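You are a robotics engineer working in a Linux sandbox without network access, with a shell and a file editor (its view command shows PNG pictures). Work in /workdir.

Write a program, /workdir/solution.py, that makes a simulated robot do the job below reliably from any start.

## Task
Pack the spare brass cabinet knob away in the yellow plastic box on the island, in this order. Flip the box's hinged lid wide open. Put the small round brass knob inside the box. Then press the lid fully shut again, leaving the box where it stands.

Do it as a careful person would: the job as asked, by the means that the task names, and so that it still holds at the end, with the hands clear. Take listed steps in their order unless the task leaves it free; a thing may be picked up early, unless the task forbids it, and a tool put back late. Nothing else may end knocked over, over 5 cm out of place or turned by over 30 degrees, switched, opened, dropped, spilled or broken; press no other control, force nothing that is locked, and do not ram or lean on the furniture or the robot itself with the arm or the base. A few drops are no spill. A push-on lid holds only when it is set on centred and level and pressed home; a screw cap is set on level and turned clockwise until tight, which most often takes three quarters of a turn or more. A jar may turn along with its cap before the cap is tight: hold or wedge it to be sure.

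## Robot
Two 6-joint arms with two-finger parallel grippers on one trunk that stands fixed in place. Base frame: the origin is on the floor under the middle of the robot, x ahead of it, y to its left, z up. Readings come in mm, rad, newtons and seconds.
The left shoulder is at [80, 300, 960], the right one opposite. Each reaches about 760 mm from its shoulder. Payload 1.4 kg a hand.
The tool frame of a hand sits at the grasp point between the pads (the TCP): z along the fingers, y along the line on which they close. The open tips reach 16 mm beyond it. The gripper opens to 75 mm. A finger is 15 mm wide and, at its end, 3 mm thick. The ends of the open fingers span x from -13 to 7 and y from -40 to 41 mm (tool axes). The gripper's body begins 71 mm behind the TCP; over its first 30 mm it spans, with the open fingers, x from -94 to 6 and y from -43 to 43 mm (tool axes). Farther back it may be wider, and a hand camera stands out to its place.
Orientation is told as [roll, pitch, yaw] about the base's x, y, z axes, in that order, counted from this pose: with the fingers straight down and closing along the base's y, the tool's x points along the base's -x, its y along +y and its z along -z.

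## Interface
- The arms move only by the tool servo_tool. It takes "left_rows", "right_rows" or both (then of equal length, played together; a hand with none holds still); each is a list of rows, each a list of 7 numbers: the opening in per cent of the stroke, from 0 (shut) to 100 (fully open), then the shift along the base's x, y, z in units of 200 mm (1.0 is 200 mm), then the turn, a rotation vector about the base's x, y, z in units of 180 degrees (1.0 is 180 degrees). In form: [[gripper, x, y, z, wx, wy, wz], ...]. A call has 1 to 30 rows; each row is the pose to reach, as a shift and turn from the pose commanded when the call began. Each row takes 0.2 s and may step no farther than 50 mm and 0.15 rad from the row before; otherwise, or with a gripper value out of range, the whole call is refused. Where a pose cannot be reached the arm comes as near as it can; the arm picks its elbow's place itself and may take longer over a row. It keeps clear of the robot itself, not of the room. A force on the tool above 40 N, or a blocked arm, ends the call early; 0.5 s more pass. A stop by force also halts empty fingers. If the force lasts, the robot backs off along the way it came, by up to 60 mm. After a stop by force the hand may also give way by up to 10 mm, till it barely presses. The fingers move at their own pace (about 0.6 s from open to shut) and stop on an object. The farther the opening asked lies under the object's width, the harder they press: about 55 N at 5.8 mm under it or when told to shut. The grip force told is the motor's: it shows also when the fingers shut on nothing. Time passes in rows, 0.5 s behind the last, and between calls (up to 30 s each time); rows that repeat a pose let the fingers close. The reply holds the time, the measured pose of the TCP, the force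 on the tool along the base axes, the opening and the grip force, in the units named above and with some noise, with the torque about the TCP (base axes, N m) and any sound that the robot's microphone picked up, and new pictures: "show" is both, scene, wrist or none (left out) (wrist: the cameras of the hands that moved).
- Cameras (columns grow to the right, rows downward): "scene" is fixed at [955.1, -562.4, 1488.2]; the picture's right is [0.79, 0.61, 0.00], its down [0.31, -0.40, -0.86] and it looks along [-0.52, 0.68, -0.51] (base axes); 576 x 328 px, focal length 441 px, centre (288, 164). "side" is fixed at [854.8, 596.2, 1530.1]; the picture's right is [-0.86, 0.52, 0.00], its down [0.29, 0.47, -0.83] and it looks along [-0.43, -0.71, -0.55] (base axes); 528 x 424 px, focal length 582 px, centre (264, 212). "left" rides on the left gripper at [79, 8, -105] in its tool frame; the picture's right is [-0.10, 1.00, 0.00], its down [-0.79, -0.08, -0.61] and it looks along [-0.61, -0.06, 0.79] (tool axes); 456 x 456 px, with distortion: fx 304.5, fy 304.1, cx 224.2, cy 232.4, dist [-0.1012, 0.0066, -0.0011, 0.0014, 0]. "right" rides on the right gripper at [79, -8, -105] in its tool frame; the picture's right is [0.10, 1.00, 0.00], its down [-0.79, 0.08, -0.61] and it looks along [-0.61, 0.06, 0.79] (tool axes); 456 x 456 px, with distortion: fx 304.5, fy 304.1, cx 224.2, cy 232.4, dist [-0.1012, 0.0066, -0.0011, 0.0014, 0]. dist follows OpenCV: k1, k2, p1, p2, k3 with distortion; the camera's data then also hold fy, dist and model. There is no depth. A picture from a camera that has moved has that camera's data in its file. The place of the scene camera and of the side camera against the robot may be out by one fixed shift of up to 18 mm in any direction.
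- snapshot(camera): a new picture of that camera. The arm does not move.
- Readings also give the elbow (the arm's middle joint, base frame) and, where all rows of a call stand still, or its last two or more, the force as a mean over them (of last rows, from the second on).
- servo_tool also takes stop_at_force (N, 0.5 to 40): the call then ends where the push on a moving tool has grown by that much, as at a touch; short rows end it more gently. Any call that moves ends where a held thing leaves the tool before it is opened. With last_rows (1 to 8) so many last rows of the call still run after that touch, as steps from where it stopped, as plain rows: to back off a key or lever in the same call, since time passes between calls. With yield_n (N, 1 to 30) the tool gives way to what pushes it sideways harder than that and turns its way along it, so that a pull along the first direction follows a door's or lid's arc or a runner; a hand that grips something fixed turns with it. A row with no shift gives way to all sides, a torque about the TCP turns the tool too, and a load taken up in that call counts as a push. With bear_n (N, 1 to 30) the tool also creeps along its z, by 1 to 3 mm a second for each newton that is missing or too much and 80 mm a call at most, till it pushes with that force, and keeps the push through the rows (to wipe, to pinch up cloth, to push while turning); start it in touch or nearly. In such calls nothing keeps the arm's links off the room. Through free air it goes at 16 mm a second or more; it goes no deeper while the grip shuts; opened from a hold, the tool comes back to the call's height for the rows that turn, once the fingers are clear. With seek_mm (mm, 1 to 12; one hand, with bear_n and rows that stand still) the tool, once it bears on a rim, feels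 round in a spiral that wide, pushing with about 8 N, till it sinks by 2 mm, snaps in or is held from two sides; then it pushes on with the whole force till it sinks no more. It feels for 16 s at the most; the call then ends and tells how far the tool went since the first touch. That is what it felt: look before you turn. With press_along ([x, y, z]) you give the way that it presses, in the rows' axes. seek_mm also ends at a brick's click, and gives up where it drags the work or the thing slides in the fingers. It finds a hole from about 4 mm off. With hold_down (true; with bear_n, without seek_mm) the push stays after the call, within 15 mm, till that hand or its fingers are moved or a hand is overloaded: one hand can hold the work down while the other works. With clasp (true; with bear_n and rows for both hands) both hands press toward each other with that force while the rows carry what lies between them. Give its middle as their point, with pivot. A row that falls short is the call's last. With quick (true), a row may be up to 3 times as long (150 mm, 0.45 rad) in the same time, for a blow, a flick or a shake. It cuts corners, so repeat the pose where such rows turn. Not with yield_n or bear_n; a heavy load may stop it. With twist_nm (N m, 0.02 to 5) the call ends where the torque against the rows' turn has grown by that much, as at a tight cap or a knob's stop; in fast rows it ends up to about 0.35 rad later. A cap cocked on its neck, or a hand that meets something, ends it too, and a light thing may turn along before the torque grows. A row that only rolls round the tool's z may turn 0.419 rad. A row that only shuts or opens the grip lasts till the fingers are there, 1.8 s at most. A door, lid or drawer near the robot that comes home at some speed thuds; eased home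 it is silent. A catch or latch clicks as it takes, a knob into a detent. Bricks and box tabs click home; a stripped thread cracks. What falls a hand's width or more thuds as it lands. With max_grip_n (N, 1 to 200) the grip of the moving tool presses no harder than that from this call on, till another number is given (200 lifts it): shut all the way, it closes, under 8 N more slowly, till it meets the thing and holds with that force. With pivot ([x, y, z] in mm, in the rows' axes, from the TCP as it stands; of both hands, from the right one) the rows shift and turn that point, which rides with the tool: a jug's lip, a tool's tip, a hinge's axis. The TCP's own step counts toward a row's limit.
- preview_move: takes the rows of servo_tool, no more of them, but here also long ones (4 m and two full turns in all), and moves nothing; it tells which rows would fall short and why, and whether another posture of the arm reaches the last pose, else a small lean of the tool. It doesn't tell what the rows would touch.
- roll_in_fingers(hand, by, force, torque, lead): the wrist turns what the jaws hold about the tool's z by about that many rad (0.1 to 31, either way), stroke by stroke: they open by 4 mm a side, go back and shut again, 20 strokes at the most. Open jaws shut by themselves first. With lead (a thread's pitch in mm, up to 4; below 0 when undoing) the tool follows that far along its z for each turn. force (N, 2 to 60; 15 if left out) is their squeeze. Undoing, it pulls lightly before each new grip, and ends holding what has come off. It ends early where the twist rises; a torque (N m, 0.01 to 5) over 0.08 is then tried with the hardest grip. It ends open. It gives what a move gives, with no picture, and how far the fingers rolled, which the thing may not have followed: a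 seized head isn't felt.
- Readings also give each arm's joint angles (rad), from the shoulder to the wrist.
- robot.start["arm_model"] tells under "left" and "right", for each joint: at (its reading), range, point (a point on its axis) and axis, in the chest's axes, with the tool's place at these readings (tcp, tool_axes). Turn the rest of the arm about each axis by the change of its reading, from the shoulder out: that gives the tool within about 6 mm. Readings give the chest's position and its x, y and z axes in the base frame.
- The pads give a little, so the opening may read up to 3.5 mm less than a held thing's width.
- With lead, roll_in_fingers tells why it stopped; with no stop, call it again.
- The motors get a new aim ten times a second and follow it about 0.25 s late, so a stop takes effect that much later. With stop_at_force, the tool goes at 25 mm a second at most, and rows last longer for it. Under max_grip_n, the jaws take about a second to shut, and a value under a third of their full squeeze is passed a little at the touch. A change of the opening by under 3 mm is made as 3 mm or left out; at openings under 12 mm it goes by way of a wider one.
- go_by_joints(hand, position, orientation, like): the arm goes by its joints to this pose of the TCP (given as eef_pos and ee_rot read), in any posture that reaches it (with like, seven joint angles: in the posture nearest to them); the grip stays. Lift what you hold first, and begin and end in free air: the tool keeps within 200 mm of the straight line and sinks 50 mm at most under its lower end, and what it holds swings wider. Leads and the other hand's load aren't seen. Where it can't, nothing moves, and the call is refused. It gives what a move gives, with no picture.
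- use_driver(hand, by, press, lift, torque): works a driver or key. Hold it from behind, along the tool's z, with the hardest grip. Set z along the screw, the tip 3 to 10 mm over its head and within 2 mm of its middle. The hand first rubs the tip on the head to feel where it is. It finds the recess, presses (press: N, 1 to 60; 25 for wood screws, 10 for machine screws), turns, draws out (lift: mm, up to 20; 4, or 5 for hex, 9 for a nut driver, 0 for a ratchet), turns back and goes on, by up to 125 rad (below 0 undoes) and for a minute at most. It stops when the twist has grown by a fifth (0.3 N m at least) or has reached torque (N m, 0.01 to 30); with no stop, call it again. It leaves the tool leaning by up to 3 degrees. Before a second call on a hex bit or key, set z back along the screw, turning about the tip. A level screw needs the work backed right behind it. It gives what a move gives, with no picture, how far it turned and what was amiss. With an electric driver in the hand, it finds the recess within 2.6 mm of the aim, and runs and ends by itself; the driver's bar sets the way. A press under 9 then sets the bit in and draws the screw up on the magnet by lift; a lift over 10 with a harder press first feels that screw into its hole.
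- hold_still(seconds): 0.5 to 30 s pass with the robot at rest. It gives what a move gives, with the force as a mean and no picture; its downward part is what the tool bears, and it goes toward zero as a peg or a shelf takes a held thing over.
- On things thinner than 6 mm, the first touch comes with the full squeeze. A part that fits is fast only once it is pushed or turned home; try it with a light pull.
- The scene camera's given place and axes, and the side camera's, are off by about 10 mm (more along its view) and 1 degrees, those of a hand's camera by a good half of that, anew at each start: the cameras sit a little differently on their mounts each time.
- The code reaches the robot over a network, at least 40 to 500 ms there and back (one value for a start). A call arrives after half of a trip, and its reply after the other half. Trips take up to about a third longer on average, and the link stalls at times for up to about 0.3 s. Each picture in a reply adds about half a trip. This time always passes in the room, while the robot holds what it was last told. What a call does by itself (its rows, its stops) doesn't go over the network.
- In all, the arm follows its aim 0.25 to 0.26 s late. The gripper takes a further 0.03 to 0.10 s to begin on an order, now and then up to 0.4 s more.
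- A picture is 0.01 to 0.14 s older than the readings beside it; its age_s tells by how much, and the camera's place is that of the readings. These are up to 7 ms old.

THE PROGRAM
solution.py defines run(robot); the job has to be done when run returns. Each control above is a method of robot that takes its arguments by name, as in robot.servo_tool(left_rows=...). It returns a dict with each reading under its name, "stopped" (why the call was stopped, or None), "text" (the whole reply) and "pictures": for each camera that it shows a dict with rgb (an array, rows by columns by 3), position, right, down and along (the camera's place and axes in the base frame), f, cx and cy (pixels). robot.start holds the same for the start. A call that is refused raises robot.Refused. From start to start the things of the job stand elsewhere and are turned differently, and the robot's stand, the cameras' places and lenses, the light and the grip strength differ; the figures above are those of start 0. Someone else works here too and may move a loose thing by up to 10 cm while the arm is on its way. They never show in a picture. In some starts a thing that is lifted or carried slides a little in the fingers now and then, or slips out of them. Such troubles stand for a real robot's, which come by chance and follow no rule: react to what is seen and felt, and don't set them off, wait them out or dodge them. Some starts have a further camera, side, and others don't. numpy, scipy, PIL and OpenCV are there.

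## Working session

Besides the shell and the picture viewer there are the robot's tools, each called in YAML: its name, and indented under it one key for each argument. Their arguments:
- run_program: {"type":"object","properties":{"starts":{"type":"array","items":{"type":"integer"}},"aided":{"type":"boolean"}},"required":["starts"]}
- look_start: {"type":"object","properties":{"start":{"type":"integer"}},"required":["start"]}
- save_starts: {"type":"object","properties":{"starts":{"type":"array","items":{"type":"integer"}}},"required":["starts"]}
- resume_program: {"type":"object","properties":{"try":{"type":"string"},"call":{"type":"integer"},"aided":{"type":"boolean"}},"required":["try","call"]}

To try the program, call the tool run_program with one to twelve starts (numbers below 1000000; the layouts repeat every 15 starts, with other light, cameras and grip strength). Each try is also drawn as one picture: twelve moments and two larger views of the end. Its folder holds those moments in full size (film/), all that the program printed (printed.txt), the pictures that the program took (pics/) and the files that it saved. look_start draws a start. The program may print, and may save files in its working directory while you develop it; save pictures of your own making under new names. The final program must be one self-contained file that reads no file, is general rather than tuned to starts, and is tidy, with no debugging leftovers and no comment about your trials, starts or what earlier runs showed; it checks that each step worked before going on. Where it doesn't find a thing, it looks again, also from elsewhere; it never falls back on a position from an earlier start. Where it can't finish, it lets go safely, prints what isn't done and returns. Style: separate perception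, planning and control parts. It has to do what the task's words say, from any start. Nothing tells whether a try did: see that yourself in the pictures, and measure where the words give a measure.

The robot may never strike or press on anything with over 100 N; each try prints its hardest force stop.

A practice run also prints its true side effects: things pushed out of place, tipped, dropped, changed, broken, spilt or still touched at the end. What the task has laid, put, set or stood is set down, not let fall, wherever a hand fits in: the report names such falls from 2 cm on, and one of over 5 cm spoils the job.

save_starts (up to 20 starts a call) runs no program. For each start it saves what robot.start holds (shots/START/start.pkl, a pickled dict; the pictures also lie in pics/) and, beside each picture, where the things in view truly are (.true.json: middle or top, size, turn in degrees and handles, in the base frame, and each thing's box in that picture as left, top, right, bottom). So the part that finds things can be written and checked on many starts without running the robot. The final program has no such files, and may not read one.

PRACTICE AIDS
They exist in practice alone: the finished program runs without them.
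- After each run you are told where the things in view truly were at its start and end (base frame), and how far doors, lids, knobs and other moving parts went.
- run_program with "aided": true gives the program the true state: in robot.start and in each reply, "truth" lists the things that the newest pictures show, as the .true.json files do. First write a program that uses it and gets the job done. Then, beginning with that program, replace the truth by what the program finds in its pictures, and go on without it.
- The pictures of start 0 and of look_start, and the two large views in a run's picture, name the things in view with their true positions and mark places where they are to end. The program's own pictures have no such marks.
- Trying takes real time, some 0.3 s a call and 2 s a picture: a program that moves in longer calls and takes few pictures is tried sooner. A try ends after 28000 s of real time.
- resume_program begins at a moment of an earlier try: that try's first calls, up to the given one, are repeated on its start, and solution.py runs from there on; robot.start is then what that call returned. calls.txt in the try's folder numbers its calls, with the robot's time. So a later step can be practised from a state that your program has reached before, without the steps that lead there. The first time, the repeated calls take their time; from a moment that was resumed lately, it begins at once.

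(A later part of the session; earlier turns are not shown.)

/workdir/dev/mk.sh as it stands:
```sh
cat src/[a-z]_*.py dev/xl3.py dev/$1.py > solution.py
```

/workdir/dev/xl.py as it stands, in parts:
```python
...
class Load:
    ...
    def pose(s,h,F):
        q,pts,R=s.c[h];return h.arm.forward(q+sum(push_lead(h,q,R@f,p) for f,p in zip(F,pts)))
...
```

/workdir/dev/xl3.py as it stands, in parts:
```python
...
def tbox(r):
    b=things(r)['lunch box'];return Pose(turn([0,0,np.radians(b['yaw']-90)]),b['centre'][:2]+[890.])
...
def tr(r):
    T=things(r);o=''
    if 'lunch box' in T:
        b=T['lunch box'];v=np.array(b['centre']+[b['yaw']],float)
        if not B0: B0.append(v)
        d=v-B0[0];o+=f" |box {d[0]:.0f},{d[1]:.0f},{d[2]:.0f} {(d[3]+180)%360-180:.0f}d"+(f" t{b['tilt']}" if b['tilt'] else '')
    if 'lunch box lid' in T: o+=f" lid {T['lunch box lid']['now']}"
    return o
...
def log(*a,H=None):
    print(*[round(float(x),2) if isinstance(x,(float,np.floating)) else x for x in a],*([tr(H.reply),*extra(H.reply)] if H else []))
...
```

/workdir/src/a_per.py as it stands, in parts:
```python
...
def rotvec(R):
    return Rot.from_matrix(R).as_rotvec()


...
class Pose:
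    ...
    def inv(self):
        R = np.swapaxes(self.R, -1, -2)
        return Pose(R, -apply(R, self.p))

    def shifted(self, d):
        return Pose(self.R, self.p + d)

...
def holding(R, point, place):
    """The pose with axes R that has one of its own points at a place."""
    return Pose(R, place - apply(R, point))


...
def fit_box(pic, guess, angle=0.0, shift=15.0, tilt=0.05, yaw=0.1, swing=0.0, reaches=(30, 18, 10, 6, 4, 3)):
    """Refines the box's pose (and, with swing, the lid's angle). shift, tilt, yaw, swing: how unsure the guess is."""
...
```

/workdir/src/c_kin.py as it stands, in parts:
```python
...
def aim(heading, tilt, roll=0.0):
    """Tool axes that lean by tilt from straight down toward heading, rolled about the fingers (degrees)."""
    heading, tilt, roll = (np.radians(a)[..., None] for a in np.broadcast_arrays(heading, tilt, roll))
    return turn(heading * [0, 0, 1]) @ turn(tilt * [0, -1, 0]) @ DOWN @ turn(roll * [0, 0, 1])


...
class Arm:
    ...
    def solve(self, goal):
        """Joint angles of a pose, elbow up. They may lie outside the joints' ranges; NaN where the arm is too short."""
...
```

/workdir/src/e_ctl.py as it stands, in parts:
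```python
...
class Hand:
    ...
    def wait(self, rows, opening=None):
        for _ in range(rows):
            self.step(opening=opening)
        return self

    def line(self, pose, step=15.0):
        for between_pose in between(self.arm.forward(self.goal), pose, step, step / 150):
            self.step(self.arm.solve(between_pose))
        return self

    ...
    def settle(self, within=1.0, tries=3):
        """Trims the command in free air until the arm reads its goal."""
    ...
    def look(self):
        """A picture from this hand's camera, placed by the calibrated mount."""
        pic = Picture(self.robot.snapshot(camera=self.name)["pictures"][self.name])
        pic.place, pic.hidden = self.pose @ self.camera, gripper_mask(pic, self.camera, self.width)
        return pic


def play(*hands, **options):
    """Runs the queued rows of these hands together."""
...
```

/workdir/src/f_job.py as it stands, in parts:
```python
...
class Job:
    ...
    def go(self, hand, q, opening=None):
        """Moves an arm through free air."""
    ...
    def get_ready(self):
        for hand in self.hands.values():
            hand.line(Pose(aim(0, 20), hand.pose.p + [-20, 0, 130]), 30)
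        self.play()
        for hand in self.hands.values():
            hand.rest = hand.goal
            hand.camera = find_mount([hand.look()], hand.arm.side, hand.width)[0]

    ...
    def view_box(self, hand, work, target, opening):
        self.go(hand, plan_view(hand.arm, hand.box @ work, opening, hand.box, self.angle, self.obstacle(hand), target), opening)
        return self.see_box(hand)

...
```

run_program:
  starts: [1,13,3,9]
  aided: true

```text
start 1: the program ran to its end; ended at 63 s after 39 calls; force stops 0; side effects: none; picture: runs/038_start1/film.png
truly, at the start (base frame, mm): lunch box lid middle [487.0, 127.0, 957.0], turned to -0.0 degrees (shut 0.0, open 105.0); brass cabinet knob middle [563.0, -275.0, 903.0], turned 121.0 degrees; lunch box middle [489.0, 128.0, 911.0], turned -68.0 degrees; shelf edge with loose banding middle [710.0, 350.0, 899.0], turned 90.0 degrees; undrilled drawer front middle [740.0, -320.0, 899.0], turned 88.0 degrees
truly, at the end (base frame, mm): lunch box lid middle [491.0, 125.0, 957.0], turned to -0.0 degrees (shut 0.0, open 105.0); brass cabinet knob middle [563.0, -275.0, 903.0], turned 121.0 degrees; lunch box middle [493.0, 126.0, 912.0], turned -69.0 degrees; patched filler panel middle [740.0, 30.0, 899.0], turned 92.0 degrees; shelf edge with loose banding middle [710.0, 350.0, 899.0], turned 90.0 degrees; undrilled drawer front middle [740.0, -320.0, 899.0], turned 88.0 degrees
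truly, parts that move: lunch box lid turns from 0 (shut) to 105 (open) degrees: -0 at the start, -0 to -0 on the way, -0 at the end
left tilt 48.0 twist -5.0 room 0.71 | side 1 spot -8.0 slope 22 lean -40 roll -1 room 0.30 0.32 gap 26 lead 187 strain 22
pinch 69.4 50.1 [-4.6  0.9 -0.3]  |box 3,0,1 0d lid -0.0
 missed 8 [  8.7  60.7 -20.6]  |box 2,-2,1 -1d lid -0.0
 missed 8 [  8.1  62.3 -22.2]  |box 3,-2,1 -1d lid -0.0
 missed 8 [  8.4  60.2 -18.9]  |box 3,-3,1 -1d lid -0.0
END 8  |box 4,-2,1 -1d lid -0.0

start 13: the program ran to its end; ended at 97 s after 57 calls; force stops 1, the hardest at 40 N; side effects: none; picture: runs/038_start13/film.png
truly, at the start (base frame, mm): lunch box lid middle [589.0, 83.0, 957.0], turned to -0.0 degrees (shut 0.0, open 105.0); brass cabinet knob middle [652.0, -89.0, 903.0], turned -84.0 degrees; lunch box middle [591.0, 82.0, 911.0], turned -117.0 degrees; shelf edge with loose banding middle [810.0, 350.0, 899.0], turned 90.0 degrees; undrilled drawer front middle [840.0, -320.0, 899.0], turned 88.0 degrees
truly, at the end (base frame, mm): lunch box lid middle [591.0, 57.0, 957.0], turned to -0.0 degrees (shut 0.0, open 105.0); brass cabinet knob middle [652.0, -89.0, 903.0], turned -84.0 degrees; lunch box middle [594.0, 56.0, 912.0], turned -117.0 degrees; patched filler panel middle [840.0, 30.0, 899.0], turned 92.0 degrees; shelf edge with loose banding middle [810.0, 350.0, 899.0], turned 90.0 degrees; undrilled drawer front middle [840.0, -320.0, 899.0], turned 88.0 degrees
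truly, parts that move: lunch box lid turns from 0 (shut) to 105 (open) degrees: -0 at the start, -0 to 0.1 on the way, -0 at the end
left tilt 48.0 twist -5.0 room 1.15 | side 1 spot 48.0 slope 22 lean 0 roll -1 room 0.20 0.22 gap 38 lead 148 strain 35
pinch 59.9 0.3 [-3.8  0.1 -1.4]  |box 5,-3,1 2d lid -0.0
pinch 69.4 46.5 [-2.3  1.2 -1.3]  |box 6,-2,1 1d lid 0.0
 seat [4.  0.7 0.6]  |box 3,-12,1 -1d lid -0.0
 pulse 8 [ 6.2 -1.3 -4.2] H [-0.2 -0.2  0.3] 69.4  |box 3,-12,1 -1d lid 0.0
 pulse 10 [ 4.1  1.1 -3.3] H [-0.2  0.4  0.2] 69.4  |box 3,-12,1 -1d lid 0.0
 pulse 12 [ 5.3 -0.2 -4.5] H [-0.4 -0.5 -0.1] 69.4  |box 4,-12,1 0d lid 0.0
 pulse 14 [ 5.5  0.4 -4.3] H [-0.1  0.9  2.9] 69.4  |box 4,-12,3 0d t1 lid 0.0
STOP 16 stopped in row 7 (right hand): the force on the tool passed its limit   |box 5,-15,8 1d t5 lid 0.0
 seat [-1.7 -1.1 -3. ]  |box 3,-18,6 0d t3 lid 0.1
 pulse 16 [  9.4   5.  -48.1] H [-9.4  7.3 14.8] 69.1  |box 5,-28,12 0d t7 lid 0.0
 missed 8 [-1.  -1.8 -8.4]  |box 3,-23,8 1d t4 lid 0.0
END 16  |box 3,-26,1 0d lid -0.0

start 3: the program ran to its end; ended at 84 s after 45 calls; force stops 1, the hardest at 40 N; side effects: none; picture: runs/038_start3/film.png
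truly, at the start (base frame, mm): lunch box lid middle [493.0, 148.0, 957.0], turned to -0.0 degrees (shut 0.0, open 105.0); brass cabinet knob middle [545.0, -100.0, 903.0], turned 18.0 degrees; lunch box middle [493.0, 145.0, 911.0], turned 173.0 degrees; shelf edge with loose banding middle [710.0, 350.0, 899.0], turned 90.0 degrees; undrilled drawer front middle [740.0, -320.0, 899.0], turned 88.0 degrees
truly, at the end (base frame, mm): lunch box lid middle [475.0, 145.0, 957.0], turned to -0.0 degrees (shut 0.0, open 105.0); brass cabinet knob middle [545.0, -100.0, 903.0], turned 18.0 degrees; lunch box middle [475.0, 142.0, 912.0], turned 176.0 degrees; shelf edge with loose banding middle [710.0, 350.0, 899.0], turned 90.0 degrees; patched filler panel middle [740.0, 30.0, 899.0], turned 92.0 degrees; drawer bottom on its frame middle [900.0, 370.0, 901.0], turned 90.0 degrees
truly, parts that move: lunch box lid turns from 0 (shut) to 105 (open) degrees: -0 at the start, -0 to 0.1 on the way, -0 at the end
left tilt 46.5 twist -7.0 room 0.08 | side 1 spot 56.0 slope 22 lean -30 roll 1 room 0.54 0.22 gap 37 lead 212 strain 35
pinch 69.2 53.1 [-3.3 -0.7 -3.8]  |box -1,-1,1 0d lid 0.0
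  fit r 0.69 72 [-2.   0.7  3.8] [-0.  -0.  -0.1] 0.0
 seat [-2.6  0.8 -3.2]  |box -2,-3,1 0d t1 lid 0.0
 pulse 8 [-2.1  0.5 -3.8] H [-0.  -0.7  0.7] 69.2  |box -2,-3,2 0d t1 lid 0.0
 pulse 10 [-1.6  0.2 -4. ] H [0.  0.6 1.8] 69.2  |box -2,-4,3 0d t2 lid 0.1
 pulse 12 [-1.5  0.4 -3.7] H [0.2 0.3 1. ] 69.2  |box -2,-3,4 0d t2 lid 0.0
 pulse 14 [  2.7  22.7 -43.2] H [-0.7  5.5 -0.3] 69.2  |box -7,-3,2 1d t1 lid 0.0
 seat [-1.5  3.9 -6.8]  |box -8,-4,1 1d lid 0.0
STOP 14 stopped in row 9 (right hand): the force on the tool passed its limit   |box -8,-1,4 2d t2 lid 0.0
 missed 8 [-2.9  1.2 -8.6]  |box -15,-2,2 2d t1 lid 0.0
END 14  |box -18,-3,1 3d lid -0.0

start 9: the program ran to its end; ended at 83 s after 47 calls; force stops 2, the hardest at 40 N; side effects: none; picture: runs/038_start9/film.png
truly, at the start (base frame, mm): lunch box lid middle [529.0, 27.0, 957.0], turned to -0.0 degrees (shut 0.0, open 105.0); brass cabinet knob middle [437.0, -201.0, 903.0], turned 1.0 degrees; lunch box middle [531.0, 29.0, 911.0], turned -53.0 degrees
truly, at the end (base frame, mm): lunch box lid middle [518.0, 51.0, 957.0], turned to -0.0 degrees (shut 0.0, open 105.0); brass cabinet knob middle [437.0, -201.0, 903.0], turned 1.0 degrees; lunch box middle [520.0, 53.0, 912.0], turned -50.0 degrees; patched filler panel middle [790.0, 30.0, 899.0], turned 92.0 degrees; shelf edge with loose banding middle [760.0, 350.0, 899.0], turned 90.0 degrees
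truly, parts that move: lunch box lid turns from 0 (shut) to 105 (open) degrees: -0 at the start, -0 to 0.1 on the way, -0 at the end
right tilt 48.0 twist 5.0 room 1.16 | side -1 spot 56.0 slope 22 lean 0 roll 1 room 0.57 0.66 gap 43 lead 113 strain 35
pinch 69.1 53.1 [-3.8  0.4 -2.2]  |box 3,0,1 0d lid 0.0
 seat [ 0.8 -0.6 -3.1]  |box 1,3,1 1d lid -0.0
STOP 8 stopped in row 6 (left hand): the force on the tool passed its limit a  |box -3,7,2 1d t1 lid 0.0
 seat [ 1.2  1.4 -6.1]  |box -5,9,1 3d t1 lid 0.1
 pulse 8 [ 2.   1.4 -8.8] H [0. 0. 0.] 69.1  |box -5,9,1 3d lid 0.1
 pulse 10 [ 11.5  -0.9 -37.7] H [-3.2 -7.3  4. ] 69.1  |box -9,18,3 3d t2 lid 0.0
 seat [-0.7  0.8 -7. ]  |box -8,15,1 3d lid 0.1
STOP 10 stopped in row 5 (left hand): the force on the tool passed its limit a  |box -12,22,4 3d t3 lid 0.0
END 10  |box -11,24,1 3d lid -0.0
```

```bash
cd /workdir; cat > dev/e34.py <<'E'
def run(robot):
    J=Job(robot);b0=tbox(robot.start);tr(robot.start)
    for h in J.hands.values(): h.box=b0
    J.get_ready();H=J.hands['right' if np.degrees(rotvec(b0.R)[2])%360>180 else 'left']
    first=True;pt=np.array([-6.5,0,16])
    for y,z in ((0,30),(40,30),(-40,30),(10,36),(0,20),(0,51),(45,50),(0,8)):
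        pin=holding(aim(180,60),pt,np.array([69.,y,z]))
        if first: J.view_box(H,pin,[40,0,45],75);J.go(H,H.arm.solve(H.box@pin.shifted([22,0,15])),0);first=False
        H.line(H.box@pin.shifted([18,0,3]),8);J.play();F=fit_box(H.look(),H.box,tilt=0.02,yaw=0.04);H.box=F.pose
        H.line(H.box@pin.shifted([10,0,1]),4);J.play();H.settle(0.8,2)
        H.line(H.box@pin.shifted([-6,0,0]),2.5).wait(1);J.play()
        F=fit_box(H.look(),H.box,tilt=0.01,yaw=0.04,reaches=(14,8,5,3,3));log(y,z,'seen',F.pose.inv()@H.pose@pt,F.support,F.spread[:3],tr(H.reply))
        H.box=F.pose;H.line(H.pose.shifted(H.box.R@[18,0,0]),6)
E
sh dev/mk.sh e34; python3 -c "import solution"
```

```text
(no output)
```

run_program:
  starts: [13]
  aided: true

```text
start 13: the program ran to its end; ended at 84 s after 61 calls; force stops 0; side effects: lunch box is still touched; picture: runs/039_start13/film.png
truly, at the start (base frame, mm): lunch box lid middle [589.0, 83.0, 957.0], turned to -0.0 degrees (shut 0.0, open 105.0); brass cabinet knob middle [652.0, -89.0, 903.0], turned -84.0 degrees; lunch box middle [591.0, 82.0, 911.0], turned -117.0 degrees; shelf edge with loose banding middle [810.0, 350.0, 899.0], turned 90.0 degrees; undrilled drawer front middle [840.0, -320.0, 899.0], turned 88.0 degrees
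truly, at the end (base frame, mm): lunch box lid middle [610.0, 73.0, 957.0], turned to -0.0 degrees (shut 0.0, open 105.0); brass cabinet knob middle [652.0, -89.0, 903.0], turned -84.0 degrees; lunch box middle [612.0, 72.0, 912.0], turned -116.0 degrees; patched filler panel middle [840.0, 30.0, 899.0], turned 92.0 degrees; shelf edge with loose banding middle [810.0, 350.0, 899.0], turned 90.0 degrees
truly, parts that move: lunch box lid turns from 0 (shut) to 105 (open) degrees: -0 at the start, -0 to -0 on the way, -0 at the end
0 30 seen [66.9 -1.3 28.9] 0.88 [0.3 0.2 0.3]  |box 3,-1,1 0d lid -0.0
40 30 seen [66.9 40.3 26.6] 0.87 [0.4 0.3 0.4]  |box 4,-2,1 0d lid -0.0
-40 30 seen [ 67.3 -42.2  26.9] 0.9 [0.4 0.2 0.4]  |box 6,-3,1 0d lid -0.0
10 36 seen [68.7  9.  35.4] 0.9 [0.2 0.2 0.3]  |box 9,-4,1 0d lid 0.0
0 20 seen [67.7 -1.6 17.9] 0.82 [0.4 0.2 0.4]  |box 10,-4,1 0d lid -0.0
0 51 seen [74.3 -1.1 50.1] 0.91 [0.2 0.1 0.3]  |box 18,-9,1 0d lid -0.0
45 50 seen [67.3 44.1 49.4] 0.89 [0.4 0.2 0.3]  |box 20,-10,1 1d lid -0.0
0 8 seen [65.4 -4.1 13.3] 0.25 [0.5 0.5 0.6]  |box 21,-10,1 1d lid -0.0
```

```bash
cd /workdir; for i in 7 8 9 10 11 12 13 14 15 16 17 18 19 20 21; do echo "e$i: $(grep -o 'tool(head[^;]*;[^;]*;\|g=[0-9]*\|def pose[^:]*:\|def pry[^:]*:' dev/e$i.py | head -4 | tr '\n' ' ' | cut -c1-200)"; done; grep -c "lid 2\.[3-9]\|lid [3-9]\." runs/0[01]*/printed.txt runs/02[0-5]*/printed.txt | grep -v ":0"
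```

```text
e7: g= g=0 g=0 g=1 
e8: g=0 g= 
e9: g=13 g= g= g=0 
e10: g=13 g= g=0 g= 
e11: g= g=0 g= g= 
e12: g= g=0 g= g= 
e13: g= g= 
e14: 
e15: g= 
e16: g= 
e17: g= 
e18: g= g=0 g= g= 
e19: g= g=0 g= g= 
e20: g= g=0 g= g= 
e21: g= g=0 g= g= 
```

```bash
cd /workdir; for i in 8 9 12 17 19 21; do echo "== e$i"; grep -n "tool(\|corner\|tip=\|W=\|w=" dev/e$i.py | head -4 | cut -c1-260; done; grep -c "lid[ =]*2\.[3-9]\|now.: 2\.[3-9]\| 2\.6" runs/0[01]*/printed.txt runs/02[0-5]*/printed.txt | grep -v ":0"
```

```text
== e8
== e9
== e12
3:    w=35;T,A,Bp,_=roll_pry(1,8,46,w,yb=-5);T=T.shifted([0,0,-3])
22:        load(14,20,F,U,show='wrist');show(f'F{F} U{U}')
24:    load(0,10,st[2],2,show='wrist');show('unloaded');load(0,0,st[2],0)
25:    B.line(y.box@Tb.shifted([-20,0,50]),show='wrist');print(tr(B.reply))
== e17
14:        r=robot.servo_tool(left_rows=[[0,0,0,0,0,0,0]]*15,bear_n=25,press_along=[0,0,-1],hold_down=True);H.read(r);print(r['t'],r['left_wrist_force'],H.pose@pt,r['stopped'],extra(r))
17:    r=robot.servo_tool(left_rows=[[0,0,0,0.1*k,0,0,0] for k in range(1,8)]);H.read(r);print(r['left_wrist_force'],H.pose@pt,r['stopped'],extra(r))
== e19
3:    w=70;R=aim(180,47,-90);s=-np.sign(R[2,1]);A=np.array([0,s*w/2,16]);T=Pose(R,np.array([lidwall(50),55,50])-R@A)
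16:    act({a:([keep@T.shifted([1,0,-k]) for k in range(1,8)],keep.R@[-5,0,-4])},show='wrist');p=show('down')
17:    T=T.shifted(p-T@A+[0,0,0.7]);act({a:([keep@T],keep.R@[-5,0,0])},show='wrist');show('caught')
22:            act({a:([keep@about(T,T@A,[sg*(ph+d),0,0]) for d in (.03,.06,.09)],None)},show='wrist');ph+=.09;p=show(f'tw {np.degrees(ph):.0f}')
== e21
3:    w=23;c=[]
19:    act({a:([keep@T.shifted([0,0,-k]) for k in range(1,7)],keep.R@[-5,0,-4])},show='wrist');p=show('down')
21:    act({a:([keep@T],keep.R@[-N,0,-4]),b:(None,kb.R@[N-1.5,0,-5])},show='wrist');show(f'N{N}');ph=0
23:        act({a:([keep@about(T,T@A,[-side*(ph+d),0,0]) for d in (.02,.04)],None)},show='wrist');ph+=.04;p=show(f'tw {np.degrees(ph):.0f}')
runs/004_start13/printed.txt:2
runs/007_start13/printed.txt:1
runs/009_start13/printed.txt:1
runs/010_start6/printed.txt:1
runs/012_start13/printed.txt:1
runs/013_start6/printed.txt:3
runs/014_start6/printed.txt:2
runs/020_start6/printed.txt:1
runs/023_start6/printed.txt:1
runs/024_start6/printed.txt:1
```

```bash
cd /workdir; sed -n '3,14p' dev/e21.py | cut -c1-300; for r in runs/0[12]*; do grep -q "w=23;c=" $r/solution.py && echo $r && tail -12 $r/printed.txt | cut -c1-170; done; for r in runs/0[12]*; do grep -q "w=35;T,A" $r/solution.py && echo $r; done
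```

```text
    w=23;c=[]
    for side in (1,-1):
        T,A,Bp=pry2(side,w,za=48,ya=45,drop=9.5);r=[H.arm.solve(x.box@about(T,T@A,[-side*f,0,0])) for f in (0,0.5)];print(side,T@A,T@Bp,r);c.append((min(margin(H.arm,q)-e for q,e in r),side))
    side=max(c)[1];T,A,Bp=pry2(side,w,za=48,ya=45,drop=9.5)
    Rb=aim(-25,55);pb=np.array([-6.5,0,16]);Tb=Pose(Rb,np.array([-lidwall(57),side*28,57])-Rb@pb)
    H.swing(H.arm.solve(x.box@T.shifted([60,0,70]))[0],opening=w);x.see('far')
    H.line(x.box@T.shifted([30,0,10]));x.see('near')
    B.swing(B.arm.solve(y.box@Tb.shifted([-60,0,70]))[0],opening=0);y.see('bfar')
    B.line(y.box@Tb.shifted([-30,0,20]));y.see('bnear')
    g=y.box@Tb.shifted([-8,0,0]);B.line(g,step=6);B.settle(g)
    g=x.box@T.shifted([12,0,0]);H.line(g,step=6);H.settle(g);keep=x.box;kb=y.box
    B.line(kb@Tb,step=2);H.line(keep@T,step=2)
runs/024_start6
2 bnear w 0.0 tips [-102.3  -19.6   62.2] [-104.9  -25.    62.2] lean -90.0 sup 0.93 135 sd [0.5 0.4 0.6] ang 0.0 err [ 1.3  1.1 -5.3] g 39.8  box [515.0, 65.0, 911.0] -1
touch A [ 68.7 -46.3  49.5] B [ 70.1 -22.2  39.8] back [-69.7 -28.3  52.3] F [-1.6 -0.9 -0.9] M [-0.3  0.8 -0.6] Fb [ 0.5 -0.  -0.7] 4 8  box [515.0, 65.0, 912.0] -163.0 
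N A [ 67.4 -45.8  50.1] B [ 68.9 -21.8  40.3] back [-66.1 -27.3  56.9] F [-4.3  0.4 -0.1] M [-0.2 -0.7  1.2] Fb [ 4.9 -0.2 -1.1] 18 29  box [515.0, 65.0, 912.0] -163.0 ti
down A [ 68.5 -40.2  28.9] B [ 70.1 -15.8  20.1] back [-66.1 -27.3  56.9] F [-3.5  0.7 -2.6] M [ 2.2 -7.8  1. ] Fb [ 4.9 -0.2 -1.1] 18 29  box [514.0, 67.0, 912.0] -163.0
N17 A [ 65.7 -39.3  29. ] B [ 67.1 -15.1  19.6] back [-59.3 -13.1  44.7] F [-16.1   0.6  -2.8] M [  3.9 -15.2   3.7] Fb [14.4 -1.4 -3.4] 52 78  box [513.0, 71.0, 912.0] -
tw 2 A [ 65.8 -40.6  27.3] B [ 67.3 -16.1  18.7] back [-59.3 -13.1  44.7] F [-12.9   2.   -0.3] M [  0.8 -10.2   3.7] Fb [14.4 -1.4 -3.4] 48 78  box [513.0, 71.0, 912.0] 
tw 5 A [ 65.4 -41.7  25. ] B [ 67.  -17.   17.2] back [-59.3 -13.1  44.7] F [-12.    2.4   0.5] M [ 0.5 -9.   1.3] Fb [14.4 -1.4 -3.4] 49 78  box [513.0, 71.0, 912.0] -16
tw 7 A [ 65.4 -42.4  23.4] B [ 67.  -17.5  16.3] back [-59.3 -13.1  44.7] F [-11.1   2.8   1.1] M [ 0.4 -8.9 -0.4] Fb [14.4 -1.4 -3.4] 49 78  box [513.0, 72.0, 912.0] -16
tw 9 A [ 65.2 -42.7  21.3] B [ 67.  -17.5  15.1] back [-59.3 -13.1  44.7] F [-10.8   2.5   1.5] M [-0.6 -7.5 -0.2] Fb [14.4 -1.4 -3.4] 49 78  box [513.0, 72.0, 912.0] -16
tw 11 A [ 65.2 -43.6  20.1] B [ 66.9 -18.2  14.7] back [-59.3 -13.1  44.7] F [-10.8   2.7   1.5] M [-0.4 -6.3 -1.4] Fb [14.4 -1.4 -3.4] 49 78  box [513.0, 72.0, 912.0] -1
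unload A [ 71.5 -42.8  24.5] B [ 72.8 -17.2  20.3] back [-69.1 -26.4  47.2] F [-0.2  0.1  0.6] M [ 0.2 -1.2  0.3] Fb [-0.3  0.4  1.2] 4 10  box [515.0, 72.0, 912.0] -168.
end A [101.5 -42.7  29.5] B [102.8 -17.1  25.4] back [-99.7 -26.3  78.6] F [1.5 0.8 1.1] M [-0.2  0.1  0.3] Fb [-0.1  0.5  0.3] 6 4  box [515.0, 72.0, 912.0] -168.0 tilt 
runs/014_start6
runs/015_start6
```

```bash
cd /workdir; ls; ls dev src; wc -l src/*.py; cat dev/mk.sh
```

```text
dev
pics
runs
shots
solution.py
src
start0
dev:
cm.py
col.py
crop.py
ctl.py
e1.py
e10.py
e11.py
e12.py
e13.py
e14.py
e15.py
e16.py
e17.py
e18.py
e19.py
e2.py
e20.py
e21.py
e22.py
e23.py
e24.py
e25.py
e26.py
e27.py
e28.py
e29.py
e3.py
e30.py
e31.py
e32.py
e33.py
e34.py
e4.py
e5.py
e6.py
e7.py
e8.py
e9.py
explib.py
fit2.py
fitshape.py
geo.py
kin.py
lib.py
m.png
m1.png
m2.png
m3.png
mk.sh
mont.py
old_plan.py
per.py
reach.py
s1.py
s2.py
s3.py
s4.py
s5.py
s6.py
s7.py
s8.py
s9.py
stiff.py
t1.py
t10.py
t2.py
t3.py
t4.py
t5.py
t6.py
t7.py
t8.py
t9.py
tr.py
views.pkl
vis0.py
vt.py
xl.py
xl2.py
xl3.py
z.py

src:
a_per.py
c_kin.py
d_plan.py
e_ctl.py
f_job.py
  333 src/a_per.py
   72 src/c_kin.py
  194 src/d_plan.py
  114 src/e_ctl.py
  154 src/f_job.py
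  867 total
cat src/[a-z]_*.py dev/xl3.py dev/$1.py > solution.py
```

```bash
cd /workdir; cat src/a_per.py
```

```text
import cv2
import numpy as np
from scipy.ndimage import gaussian_filter, map_coordinates
from scipy.spatial.transform import Rotation as Rot


def unit(v):
    return v / np.maximum(np.linalg.norm(v, axis=-1, keepdims=True), 1e-12)


def turn(vector):
    """Rotation matrices of rotation vectors."""
    vector = np.asarray(vector, float)
    return Rot.from_rotvec(vector.reshape(-1, 3)).as_matrix().reshape(vector.shape + (3,))


def rotvec(R):
    return Rot.from_matrix(R).as_rotvec()


def apply(R, v):
    return (R @ np.asarray(v, float)[..., None])[..., 0]


def norm(v):
    return np.linalg.norm(v, axis=-1)


class Pose:
    """A rigid placement, or a stack of them: points map as R @ x + p."""

    def __init__(self, R=np.eye(3), p=(0, 0, 0)):
        self.R, self.p = np.array(R, float), np.array(p, float)

    def __matmul__(self, other):
        if isinstance(other, Pose):
            return Pose(self.R @ other.R, apply(self.R, other.p) + self.p)
        points = np.asarray(other, float)
        return points @ np.swapaxes(self.R, -1, -2) + (self.p if points.ndim == 1 else self.p[..., None, :])

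    def __getitem__(self, index):
        return Pose(self.R[index], self.p[index])

    def inv(self):
        R = np.swapaxes(self.R, -1, -2)
        return Pose(R, -apply(R, self.p))

    def shifted(self, d):
        return Pose(self.R, self.p + d)

    def turned(self, vector, centre):
        R = turn(vector)
        return Pose(R @ self.R, centre + apply(R, self.p - centre))


def holding(R, point, place):
    """The pose with axes R that has one of its own points at a place."""
    return Pose(R, place - apply(R, point))


# Box frame: origin under the middle, x toward the lip, y along the hinge, z up.
HALF_DEPTH, HALF_LENGTH, CORNER, SEAM_Z = 69.0, 105.0, 25.3, 44.6
HINGE = np.array([-71.0, 0.0, 44.0])
BASE_PROFILE = [(0, 12), (2, 6.7), (6, 5.1), (43.5, 0)]
LID_PROFILE = [(45.5, 0), (68, 2.6), (70.8, 5), (72.6, 8), (74, 12), (75.1, 18)]


def ring(z, inset, n=9):
    r = max(CORNER - 0.15 * inset, 2)
    t = np.linspace(0, np.pi / 2, n)
    return np.vstack([np.c_[sx * (HALF_DEPTH - inset - r) + r * np.cos(t + k * np.pi / 2),
                            sy * (HALF_LENGTH - inset - r) + r * np.sin(t + k * np.pi / 2), np.full(n, z)]
                      for k, (sx, sy) in enumerate([(1, 1), (-1, 1), (-1, -1), (1, -1)])])


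def resample(loop, step):
    """Evenly spaced points on a closed polygon, and the polygon's direction at each."""
    loop = np.vstack([loop, loop[:1]])
    s = np.r_[0, np.cumsum(np.linalg.norm(np.diff(loop, axis=0), axis=1))]
    t = np.arange(0, s[-1], step)
    k = np.searchsorted(s, t, side="right") - 1
    d = unit(loop[k + 1] - loop[k])
    return loop[k] + d * (t - s[k])[:, None], d


BASE = np.vstack([ring(*level) for level in BASE_PROFILE])
LID = np.vstack([ring(*level) for level in LID_PROFILE])
SEAM, SEAM_DIR = resample(ring(SEAM_Z, 0, 13), 3.5)


def lid_pose(angle):
    R = turn([0, -angle, 0])
    return Pose(R, HINGE - R @ HINGE)


class Picture:
    """A picture with its lens, its place and the colour maps that the finders use."""

    def __init__(self, data):
        self.rgb = np.asarray(data["rgb"])
        axes = np.array([data["right"], data["down"], data["along"]], float).T
        self.place = Pose(Rot.from_matrix(axes).as_matrix(), data["position"])
        self.f = np.array([data["f"], data.get("fy", data["f"])], float)
        self.centre = np.array([data["cx"], data["cy"]], float) - 0.5
        self.dist = np.array(data.get("dist", np.zeros(5)), float)
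        self.size = np.array(self.rgb.shape[1::-1])
        self.colour = cv2.GaussianBlur(self.rgb.astype(np.float32), (0, 0), 0.6)
        r, g, b = np.moveaxis(cv2.GaussianBlur(self.colour, (0, 0), 0.6) + 6, -1, 0)
        self.yellow = (g - b - 1.5 * np.maximum(r - g, 0) - 2 * np.maximum(g - r, 0)) / np.maximum(r, g)
        self.chroma = np.stack([np.log(r / g), np.log(b / g), np.log(g)], -1)
        self.light = np.log(self.colour[..., :2].mean(-1) + 8)
        self.hidden = np.zeros(self.rgb.shape[:2], np.uint8)

    def pixels(self, points):
        """Pixels of points given in the camera's frame."""
        u = np.clip(points[..., :2] / np.maximum(points[..., 2:], 5), -20, 20)
        k1, k2, p1, p2 = self.dist[:4]
        x, y = u[..., 0], u[..., 1]
        r2 = np.minimum(x * x + y * y, 2.5)
        d = np.stack([2 * p1 * x * y + p2 * (r2 + 2 * x * x), p1 * (r2 + 2 * y * y) + 2 * p2 * x * y], -1)
        return (u * (1 + k1 * r2 + k2 * r2 * r2)[..., None] + d) * self.f + self.centre

    def rays(self, pixels):
        """Directions, with unit depth in the camera's frame, of pixels."""
        pixels = np.asarray(pixels, float)
        u = np.concatenate([(pixels - self.centre) / self.f, np.ones(pixels.shape[:-1] + (1,))], -1)
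        for _ in range(6):
            u[..., :2] += (pixels - self.pixels(u * 100)) / self.f
        return u

    def sample(self, image, pixels):
        """Values of a map at pixels; NaN outside the picture and behind the gripper."""
        if image.ndim == 3:
            return np.stack([self.sample(image[..., k], pixels) for k in range(image.shape[2])], -1)
        at = [pixels[..., 1], pixels[..., 0]]
        values = map_coordinates(image, at, order=1, cval=np.nan)
        return np.where(map_coordinates(self.hidden, at, order=0) > 0, np.nan, values)

    def fill(self, *outlines):
        mask = np.zeros(self.rgb.shape[:2], np.uint8)
        for outline in outlines:
            cv2.fillPoly(mask, [np.round(outline).astype(np.int32)], 1)
        return mask

    def hide(self, centres, radii):
        """Marks the pixels behind these balls (base frame) as hidden."""
        X = self.place.inv() @ centres
        for x, pixel, r in zip(X, self.pixels(X), radii):
            if x[2] > max(r, 0.4 * norm(x)):
                cv2.circle(self.hidden, tuple(int(v) for v in pixel), int(self.f[0] * r / x[2]), 1, -1)


def grow(mask, px):
    kernel = cv2.getStructuringElement(cv2.MORPH_ELLIPSE, (2 * abs(int(px)) + 1,) * 2)
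    return (cv2.dilate if px > 0 else cv2.erode)(mask.astype(np.uint8), kernel) > 0


def likeness(pic, inside, outside):
    """For each pixel, the chance that its colour is one of those inside rather than outside."""
    shape = (32, 32, 8)
    cell = (pic.chroma - [-0.3, -2.4, 2.0]) / [1.0, 2.8, 3.7] * shape
    cell = np.clip(cell, 0, np.array(shape) - 1)
    index = np.ravel_multi_index(np.moveaxis(np.round(cell).astype(int), -1, 0), shape)
    a, b = (gaussian_filter(np.bincount(index[m], minlength=np.prod(shape)).reshape(shape) / max(m.sum(), 1), 0.9)
            for m in (inside, outside))
    return map_coordinates((a + 1e-7) / (a + b + 3e-7), np.moveaxis(cell, -1, 0), order=1)


def outline(pic, seen, body, spacing=4):
    """Points and directions, in the body's frame, along the outline of a convex body."""
    X = seen @ body
    body, X = body[X[:, 2] > 8], X[X[:, 2] > 8]
    if len(X) < 4:
        return np.zeros((0, 3)), np.zeros((0, 3))
    hull = cv2.convexHull((1000 * X[:, :2] / X[:, 2:]).astype(np.float32), returnPoints=False)[:, 0]
    return resample(body[hull], spacing * max(np.median(X[:, 2]), 80) / pic.f[0])


def search_lines(pic, X, D, reach):
    """Pixel lines across the edges through points X with directions D (camera frame)."""
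    p = pic.pixels(X)
    t = unit(pic.pixels(X + 0.5 * D) - p)
    normal = np.c_[t[:, 1], -t[:, 0]]
    steps = np.arange(-reach - 4, reach + 4.01, 0.5)
    return p[:, None] + normal[:, None] * steps[None, :, None], normal


def find_borders(pic, chance, X, D, reach):
    """Where the box's colour ends on each search line: pixels, and which lines have such a place."""
    lines, normal = search_lines(pic, X, D, reach)
    c = pic.sample(chance, lines)
    total = np.pad(np.cumsum(np.nan_to_num(c, nan=0.5), 1), ((0, 0), (1, 0)))
    step = (total[:, 8:-9] - total[:, :-17] - total[:, 17:] + total[:, 9:-8]) / 8
    at = (step - 0.2 * np.abs(np.linspace(-1, 1, step.shape[1]))).argmax(1)
    row = np.arange(len(X))
    near = pic.sample(pic.colour, lines[row[:, None], at[:, None] + np.arange(17)])
    inner, outer = near[:, 1:4].mean(1), near[:, -4:-1].mean(1)
    d = (inner - outer)[:, None]
    share = np.clip(((near[:, 2:-2] - outer[:, None]) * d).sum(2) / ((d * d).sum(2) + 1e-6), 0, 1)
    found = lines[row, at + 8] + normal * (0.5 * share.sum(1) - 3.25)[:, None]
    return found, (step[row, at] > 0.5) & np.isfinite(found).all(1), np.isfinite(c[:, c.shape[1] // 2])


def find_dark_line(pic, chance, X, D, reach):
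    """Where a thin dark line on the box crosses each search line."""
    lines, normal = search_lines(pic, X, D, reach)
    light, c = pic.sample(pic.light, lines), pic.sample(chance, lines)
    depth = np.minimum(light[:, 2:-14], light[:, 14:-2]) - light[:, 8:-8]
    depth = np.nan_to_num(depth * (np.minimum(c[:, :-16], c[:, 16:]) > 0.4))
    at = (depth * (1 - 0.4 * np.abs(np.linspace(-1, 1, depth.shape[1])))).argmax(1)
    row = np.arange(len(X))
    a, b, c = (light[row, at + k] for k in (7, 8, 9))
    found = lines[row, at + 8] + normal * np.clip(0.25 * (a - c) / np.maximum(a + c - 2 * b, 1e-6), -0.5, 0.5)[:, None]
    return found, (depth[row, at] > 0.05) & np.isfinite(found).all(1)


class Fit:
    def __init__(self, pose, angle, support, count, spread):
        self.pose, self.angle, self.support, self.count, self.spread = pose, angle, support, count, spread


def box_edges(pic, seen, angle, reach):
    """Matches the box's outline and seam with the picture: model points, directions, on-lid flags and rays."""
    shut = abs(angle) < 0.01
    parts = [(Pose(), np.vstack([BASE, LID]))] if shut else [(Pose(), BASE), (lid_pose(angle), LID)]
    rims = [outline(pic, seen @ place, body) for place, body in parts]
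    masks = [pic.fill(pic.pixels(seen @ place @ rim[0])) if len(rim[0]) else pic.fill() for (place, _), rim in zip(parts, rims)]
    whole, free = np.maximum.reduce(masks), pic.hidden == 0
    inside = grow(whole, -min(reach, 6) - 1) & (pic.yellow > (0.1 if reach > 6 else 0.0)) & free
    outside = grow(whole, reach + 40) & ~grow(whole, min(reach, 8) + 1) & (pic.yellow < 0.16) & free
    if inside.sum() < 30:
        return None
    chance = likeness(pic, inside, outside)
    matches, tried = [], 0
    for k, ((place, _), (P, D)) in enumerate(zip(parts, rims)):
        if not shut and len(P):
            keep = pic.sample(grow(masks[1 - k], 3).astype(float), pic.pixels(seen @ place @ P)) == 0
            P, D = P[keep], D[keep]
        if len(P):
            found, good, visible = find_borders(pic, chance, seen @ place @ P, D @ (seen @ place).R.T, reach)
            matches.append((P[good], D[good], np.full(good.sum(), k == 1), found[good]))
            tried += visible.sum()
    if shut and np.linalg.norm(seen.p) / pic.f[0] < 1.5:
        X = seen @ SEAM
        facing = -(unit(X) * (np.cross(SEAM_DIR, [0, 0, 1]) @ seen.R.T)).sum(1) > 0.25
        if facing.any():
            found, good = find_dark_line(pic, chance, X[facing], SEAM_DIR[facing] @ seen.R.T, reach)
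            good &= np.abs(SEAM[facing, 1]) > 40
            matches.append((SEAM[facing][good], SEAM_DIR[facing][good], np.zeros(good.sum(), bool), found[good]))
            tried += good.sum()
    if not matches:
        return None
    P, D, on_lid, found = (np.concatenate(part) for part in zip(*matches))
    return P, D, on_lid, pic.rays(found), tried


def fit_box(pic, guess, angle=0.0, shift=15.0, tilt=0.05, yaw=0.1, swing=0.0, reaches=(30, 18, 10, 6, 4, 3)):
    """Refines the box's pose (and, with swing, the lid's angle). shift, tilt, yaw, swing: how unsure the guess is."""
    sigma = np.array([shift, shift, shift, tilt, tilt, yaw, max(swing, 1e-6)])
    x, start, fit = np.zeros(7), pic.place.inv() @ guess, None

    def seen(x):
        return start @ Pose(turn(x[3:6]), x[:3])

    def misses(x):
        lid = lid_pose(angle + x[6])
        X = seen(x) @ np.where(on_lid[:, None], lid @ P, P)
        plane = np.cross(X, np.where(on_lid[:, None], D @ lid.R.T, D) @ seen(x).R.T)
        return pic.f[0] * (plane * rays).sum(1) / np.linalg.norm(plane[:, :2], axis=1)

    for reach in reaches:
        edges = box_edges(pic, seen(x), angle + x[6], reach)
        if edges is None or len(edges[0]) < 12:
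            return None
        P, D, on_lid, rays, tried = edges
        for scale in np.array([1, 0.6, 0.4, 0.25, 0.2]) * reach:
            r = misses(x)
            J = np.stack([(misses(x + 1e-3 * d) - r) / 1e-3 for d in np.diag(sigma)], 1)
            w = 0.5 / (1 + (r / scale) ** 2) ** 2 / max(scale, 0.8) ** 2
            H = J.T @ (J * w[:, None]) + np.eye(7)
            x -= sigma * np.linalg.solve(H, J.T @ (w * r) + x / sigma)
        count = int((np.abs(misses(x)) < 1.2).sum())
        fit = Fit(pic.place @ seen(x), angle + x[6], count / max(tried, 1), count, sigma * np.sqrt(np.diag(np.linalg.inv(H))))
    return fit


# Tool frame: the outline of a finger as (x, distance from its pad, z).
FINGER_EDGE = np.array([(6.5, 21.9, -45), (6.5, 9, -14.3), (6.5, 3, 16), (6.5, 1.1, 16), (-6.2, 0.1, 16), (-48, 1.9, -35)])


def mount(side):
    """The hand camera's nominal place in the tool frame; side is +1 on the left hand, -1 on the right."""
    axes = np.array([[-0.097 * side, 0.995, 0], [-0.787, -0.077 * side, -0.612], [-0.609, -0.059 * side, 0.791]])
    return Pose(Rot.from_matrix(axes.T).as_matrix(), [79, 7.7 * side, -105])


def finger_edges(width):
    """Points and directions along the outlines of both fingers, in the tool frame."""
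    P, D = resample(FINGER_EDGE, 1.0)
    n = int(np.linalg.norm(np.diff(FINGER_EDGE, axis=0), axis=1).sum())
    P, D = P[:n] + [0, width / 2, 0], D[:n]
    return np.vstack([P, P * [1, -1, 1]]), np.vstack([D, D * [1, -1, 1]])


def find_mount(pics, side, width):
    """The camera's true place in the tool frame, from the outline of the fingers in its pictures."""
    pic, (P, D), nominal = pics[0], finger_edges(width), mount(side)
    gx, gy = (np.concatenate([cv2.Sobel(np.log(p.colour + 12), cv2.CV_32F, *d) / 8 for p in pics], -1) for d in ((1, 0), (0, 1)))
    X, D = nominal.inv() @ P, D @ nominal.R
    normal = search_lines(pic, X, D, 0)[1]
    sector = np.round(np.arctan2(normal[:, 1], normal[:, 0]) % np.pi / (np.pi / 12)).astype(int) % 12
    edge = np.stack([np.minimum(np.abs(gx * np.cos(a) + gy * np.sin(a)), 0.2).mean(-1) for a in np.arange(12) * np.pi / 12])

    def strength(maps, x):
        px = pic.pixels(X[None] + x[:, None, :3] + np.cross(x[:, None, 3:] / 300, X[None]))
        return map_coordinates(maps, [np.broadcast_to(sector, px.shape[:2]), px[..., 1], px[..., 0]], order=1).mean(1)

    best = np.zeros(6)
    for span, n, blur in ((18, 25, 1.5), (2.4, 9, 0.7), (0.6, 7, 0.5)):
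        grid = np.stack(np.meshgrid(*[np.linspace(-span, span, n)] * 3), -1).reshape(-1, 3)
        maps = gaussian_filter(edge, (0, blur, blur))
        for trial in (np.c_[grid, 0 * grid], np.linspace(-8, 8, 33)[:, None] * np.eye(6)[5]):
            best = (best + trial)[strength(maps, best + trial).argmax()]
    return nominal @ Pose(turn(best[3:] / 300), best[:3]).inv(), strength(edge, best[None])[0] / edge.mean()


def gripper_mask(pic, camera, width):
    """The part of a hand camera's picture that its own gripper covers."""
    finger = FINGER_EDGE[:-1].tolist() + [(-48, 0, -35), (-94, 0, -62), (6.5, 0, -75), (6.5, 26, -75), (6.5, 26, -52)]
    finger = np.array(finger) + [0, width / 2, 0]
    mask = pic.fill(*(pic.pixels(camera.inv() @ (finger * [1, s, 1])) for s in (1, -1)))
    mask[int(pic.pixels(camera.inv() @ np.array([6.5, 0, -58]))[1]) - 15:] = 1
    return grow(mask, 4).astype(np.uint8)
```

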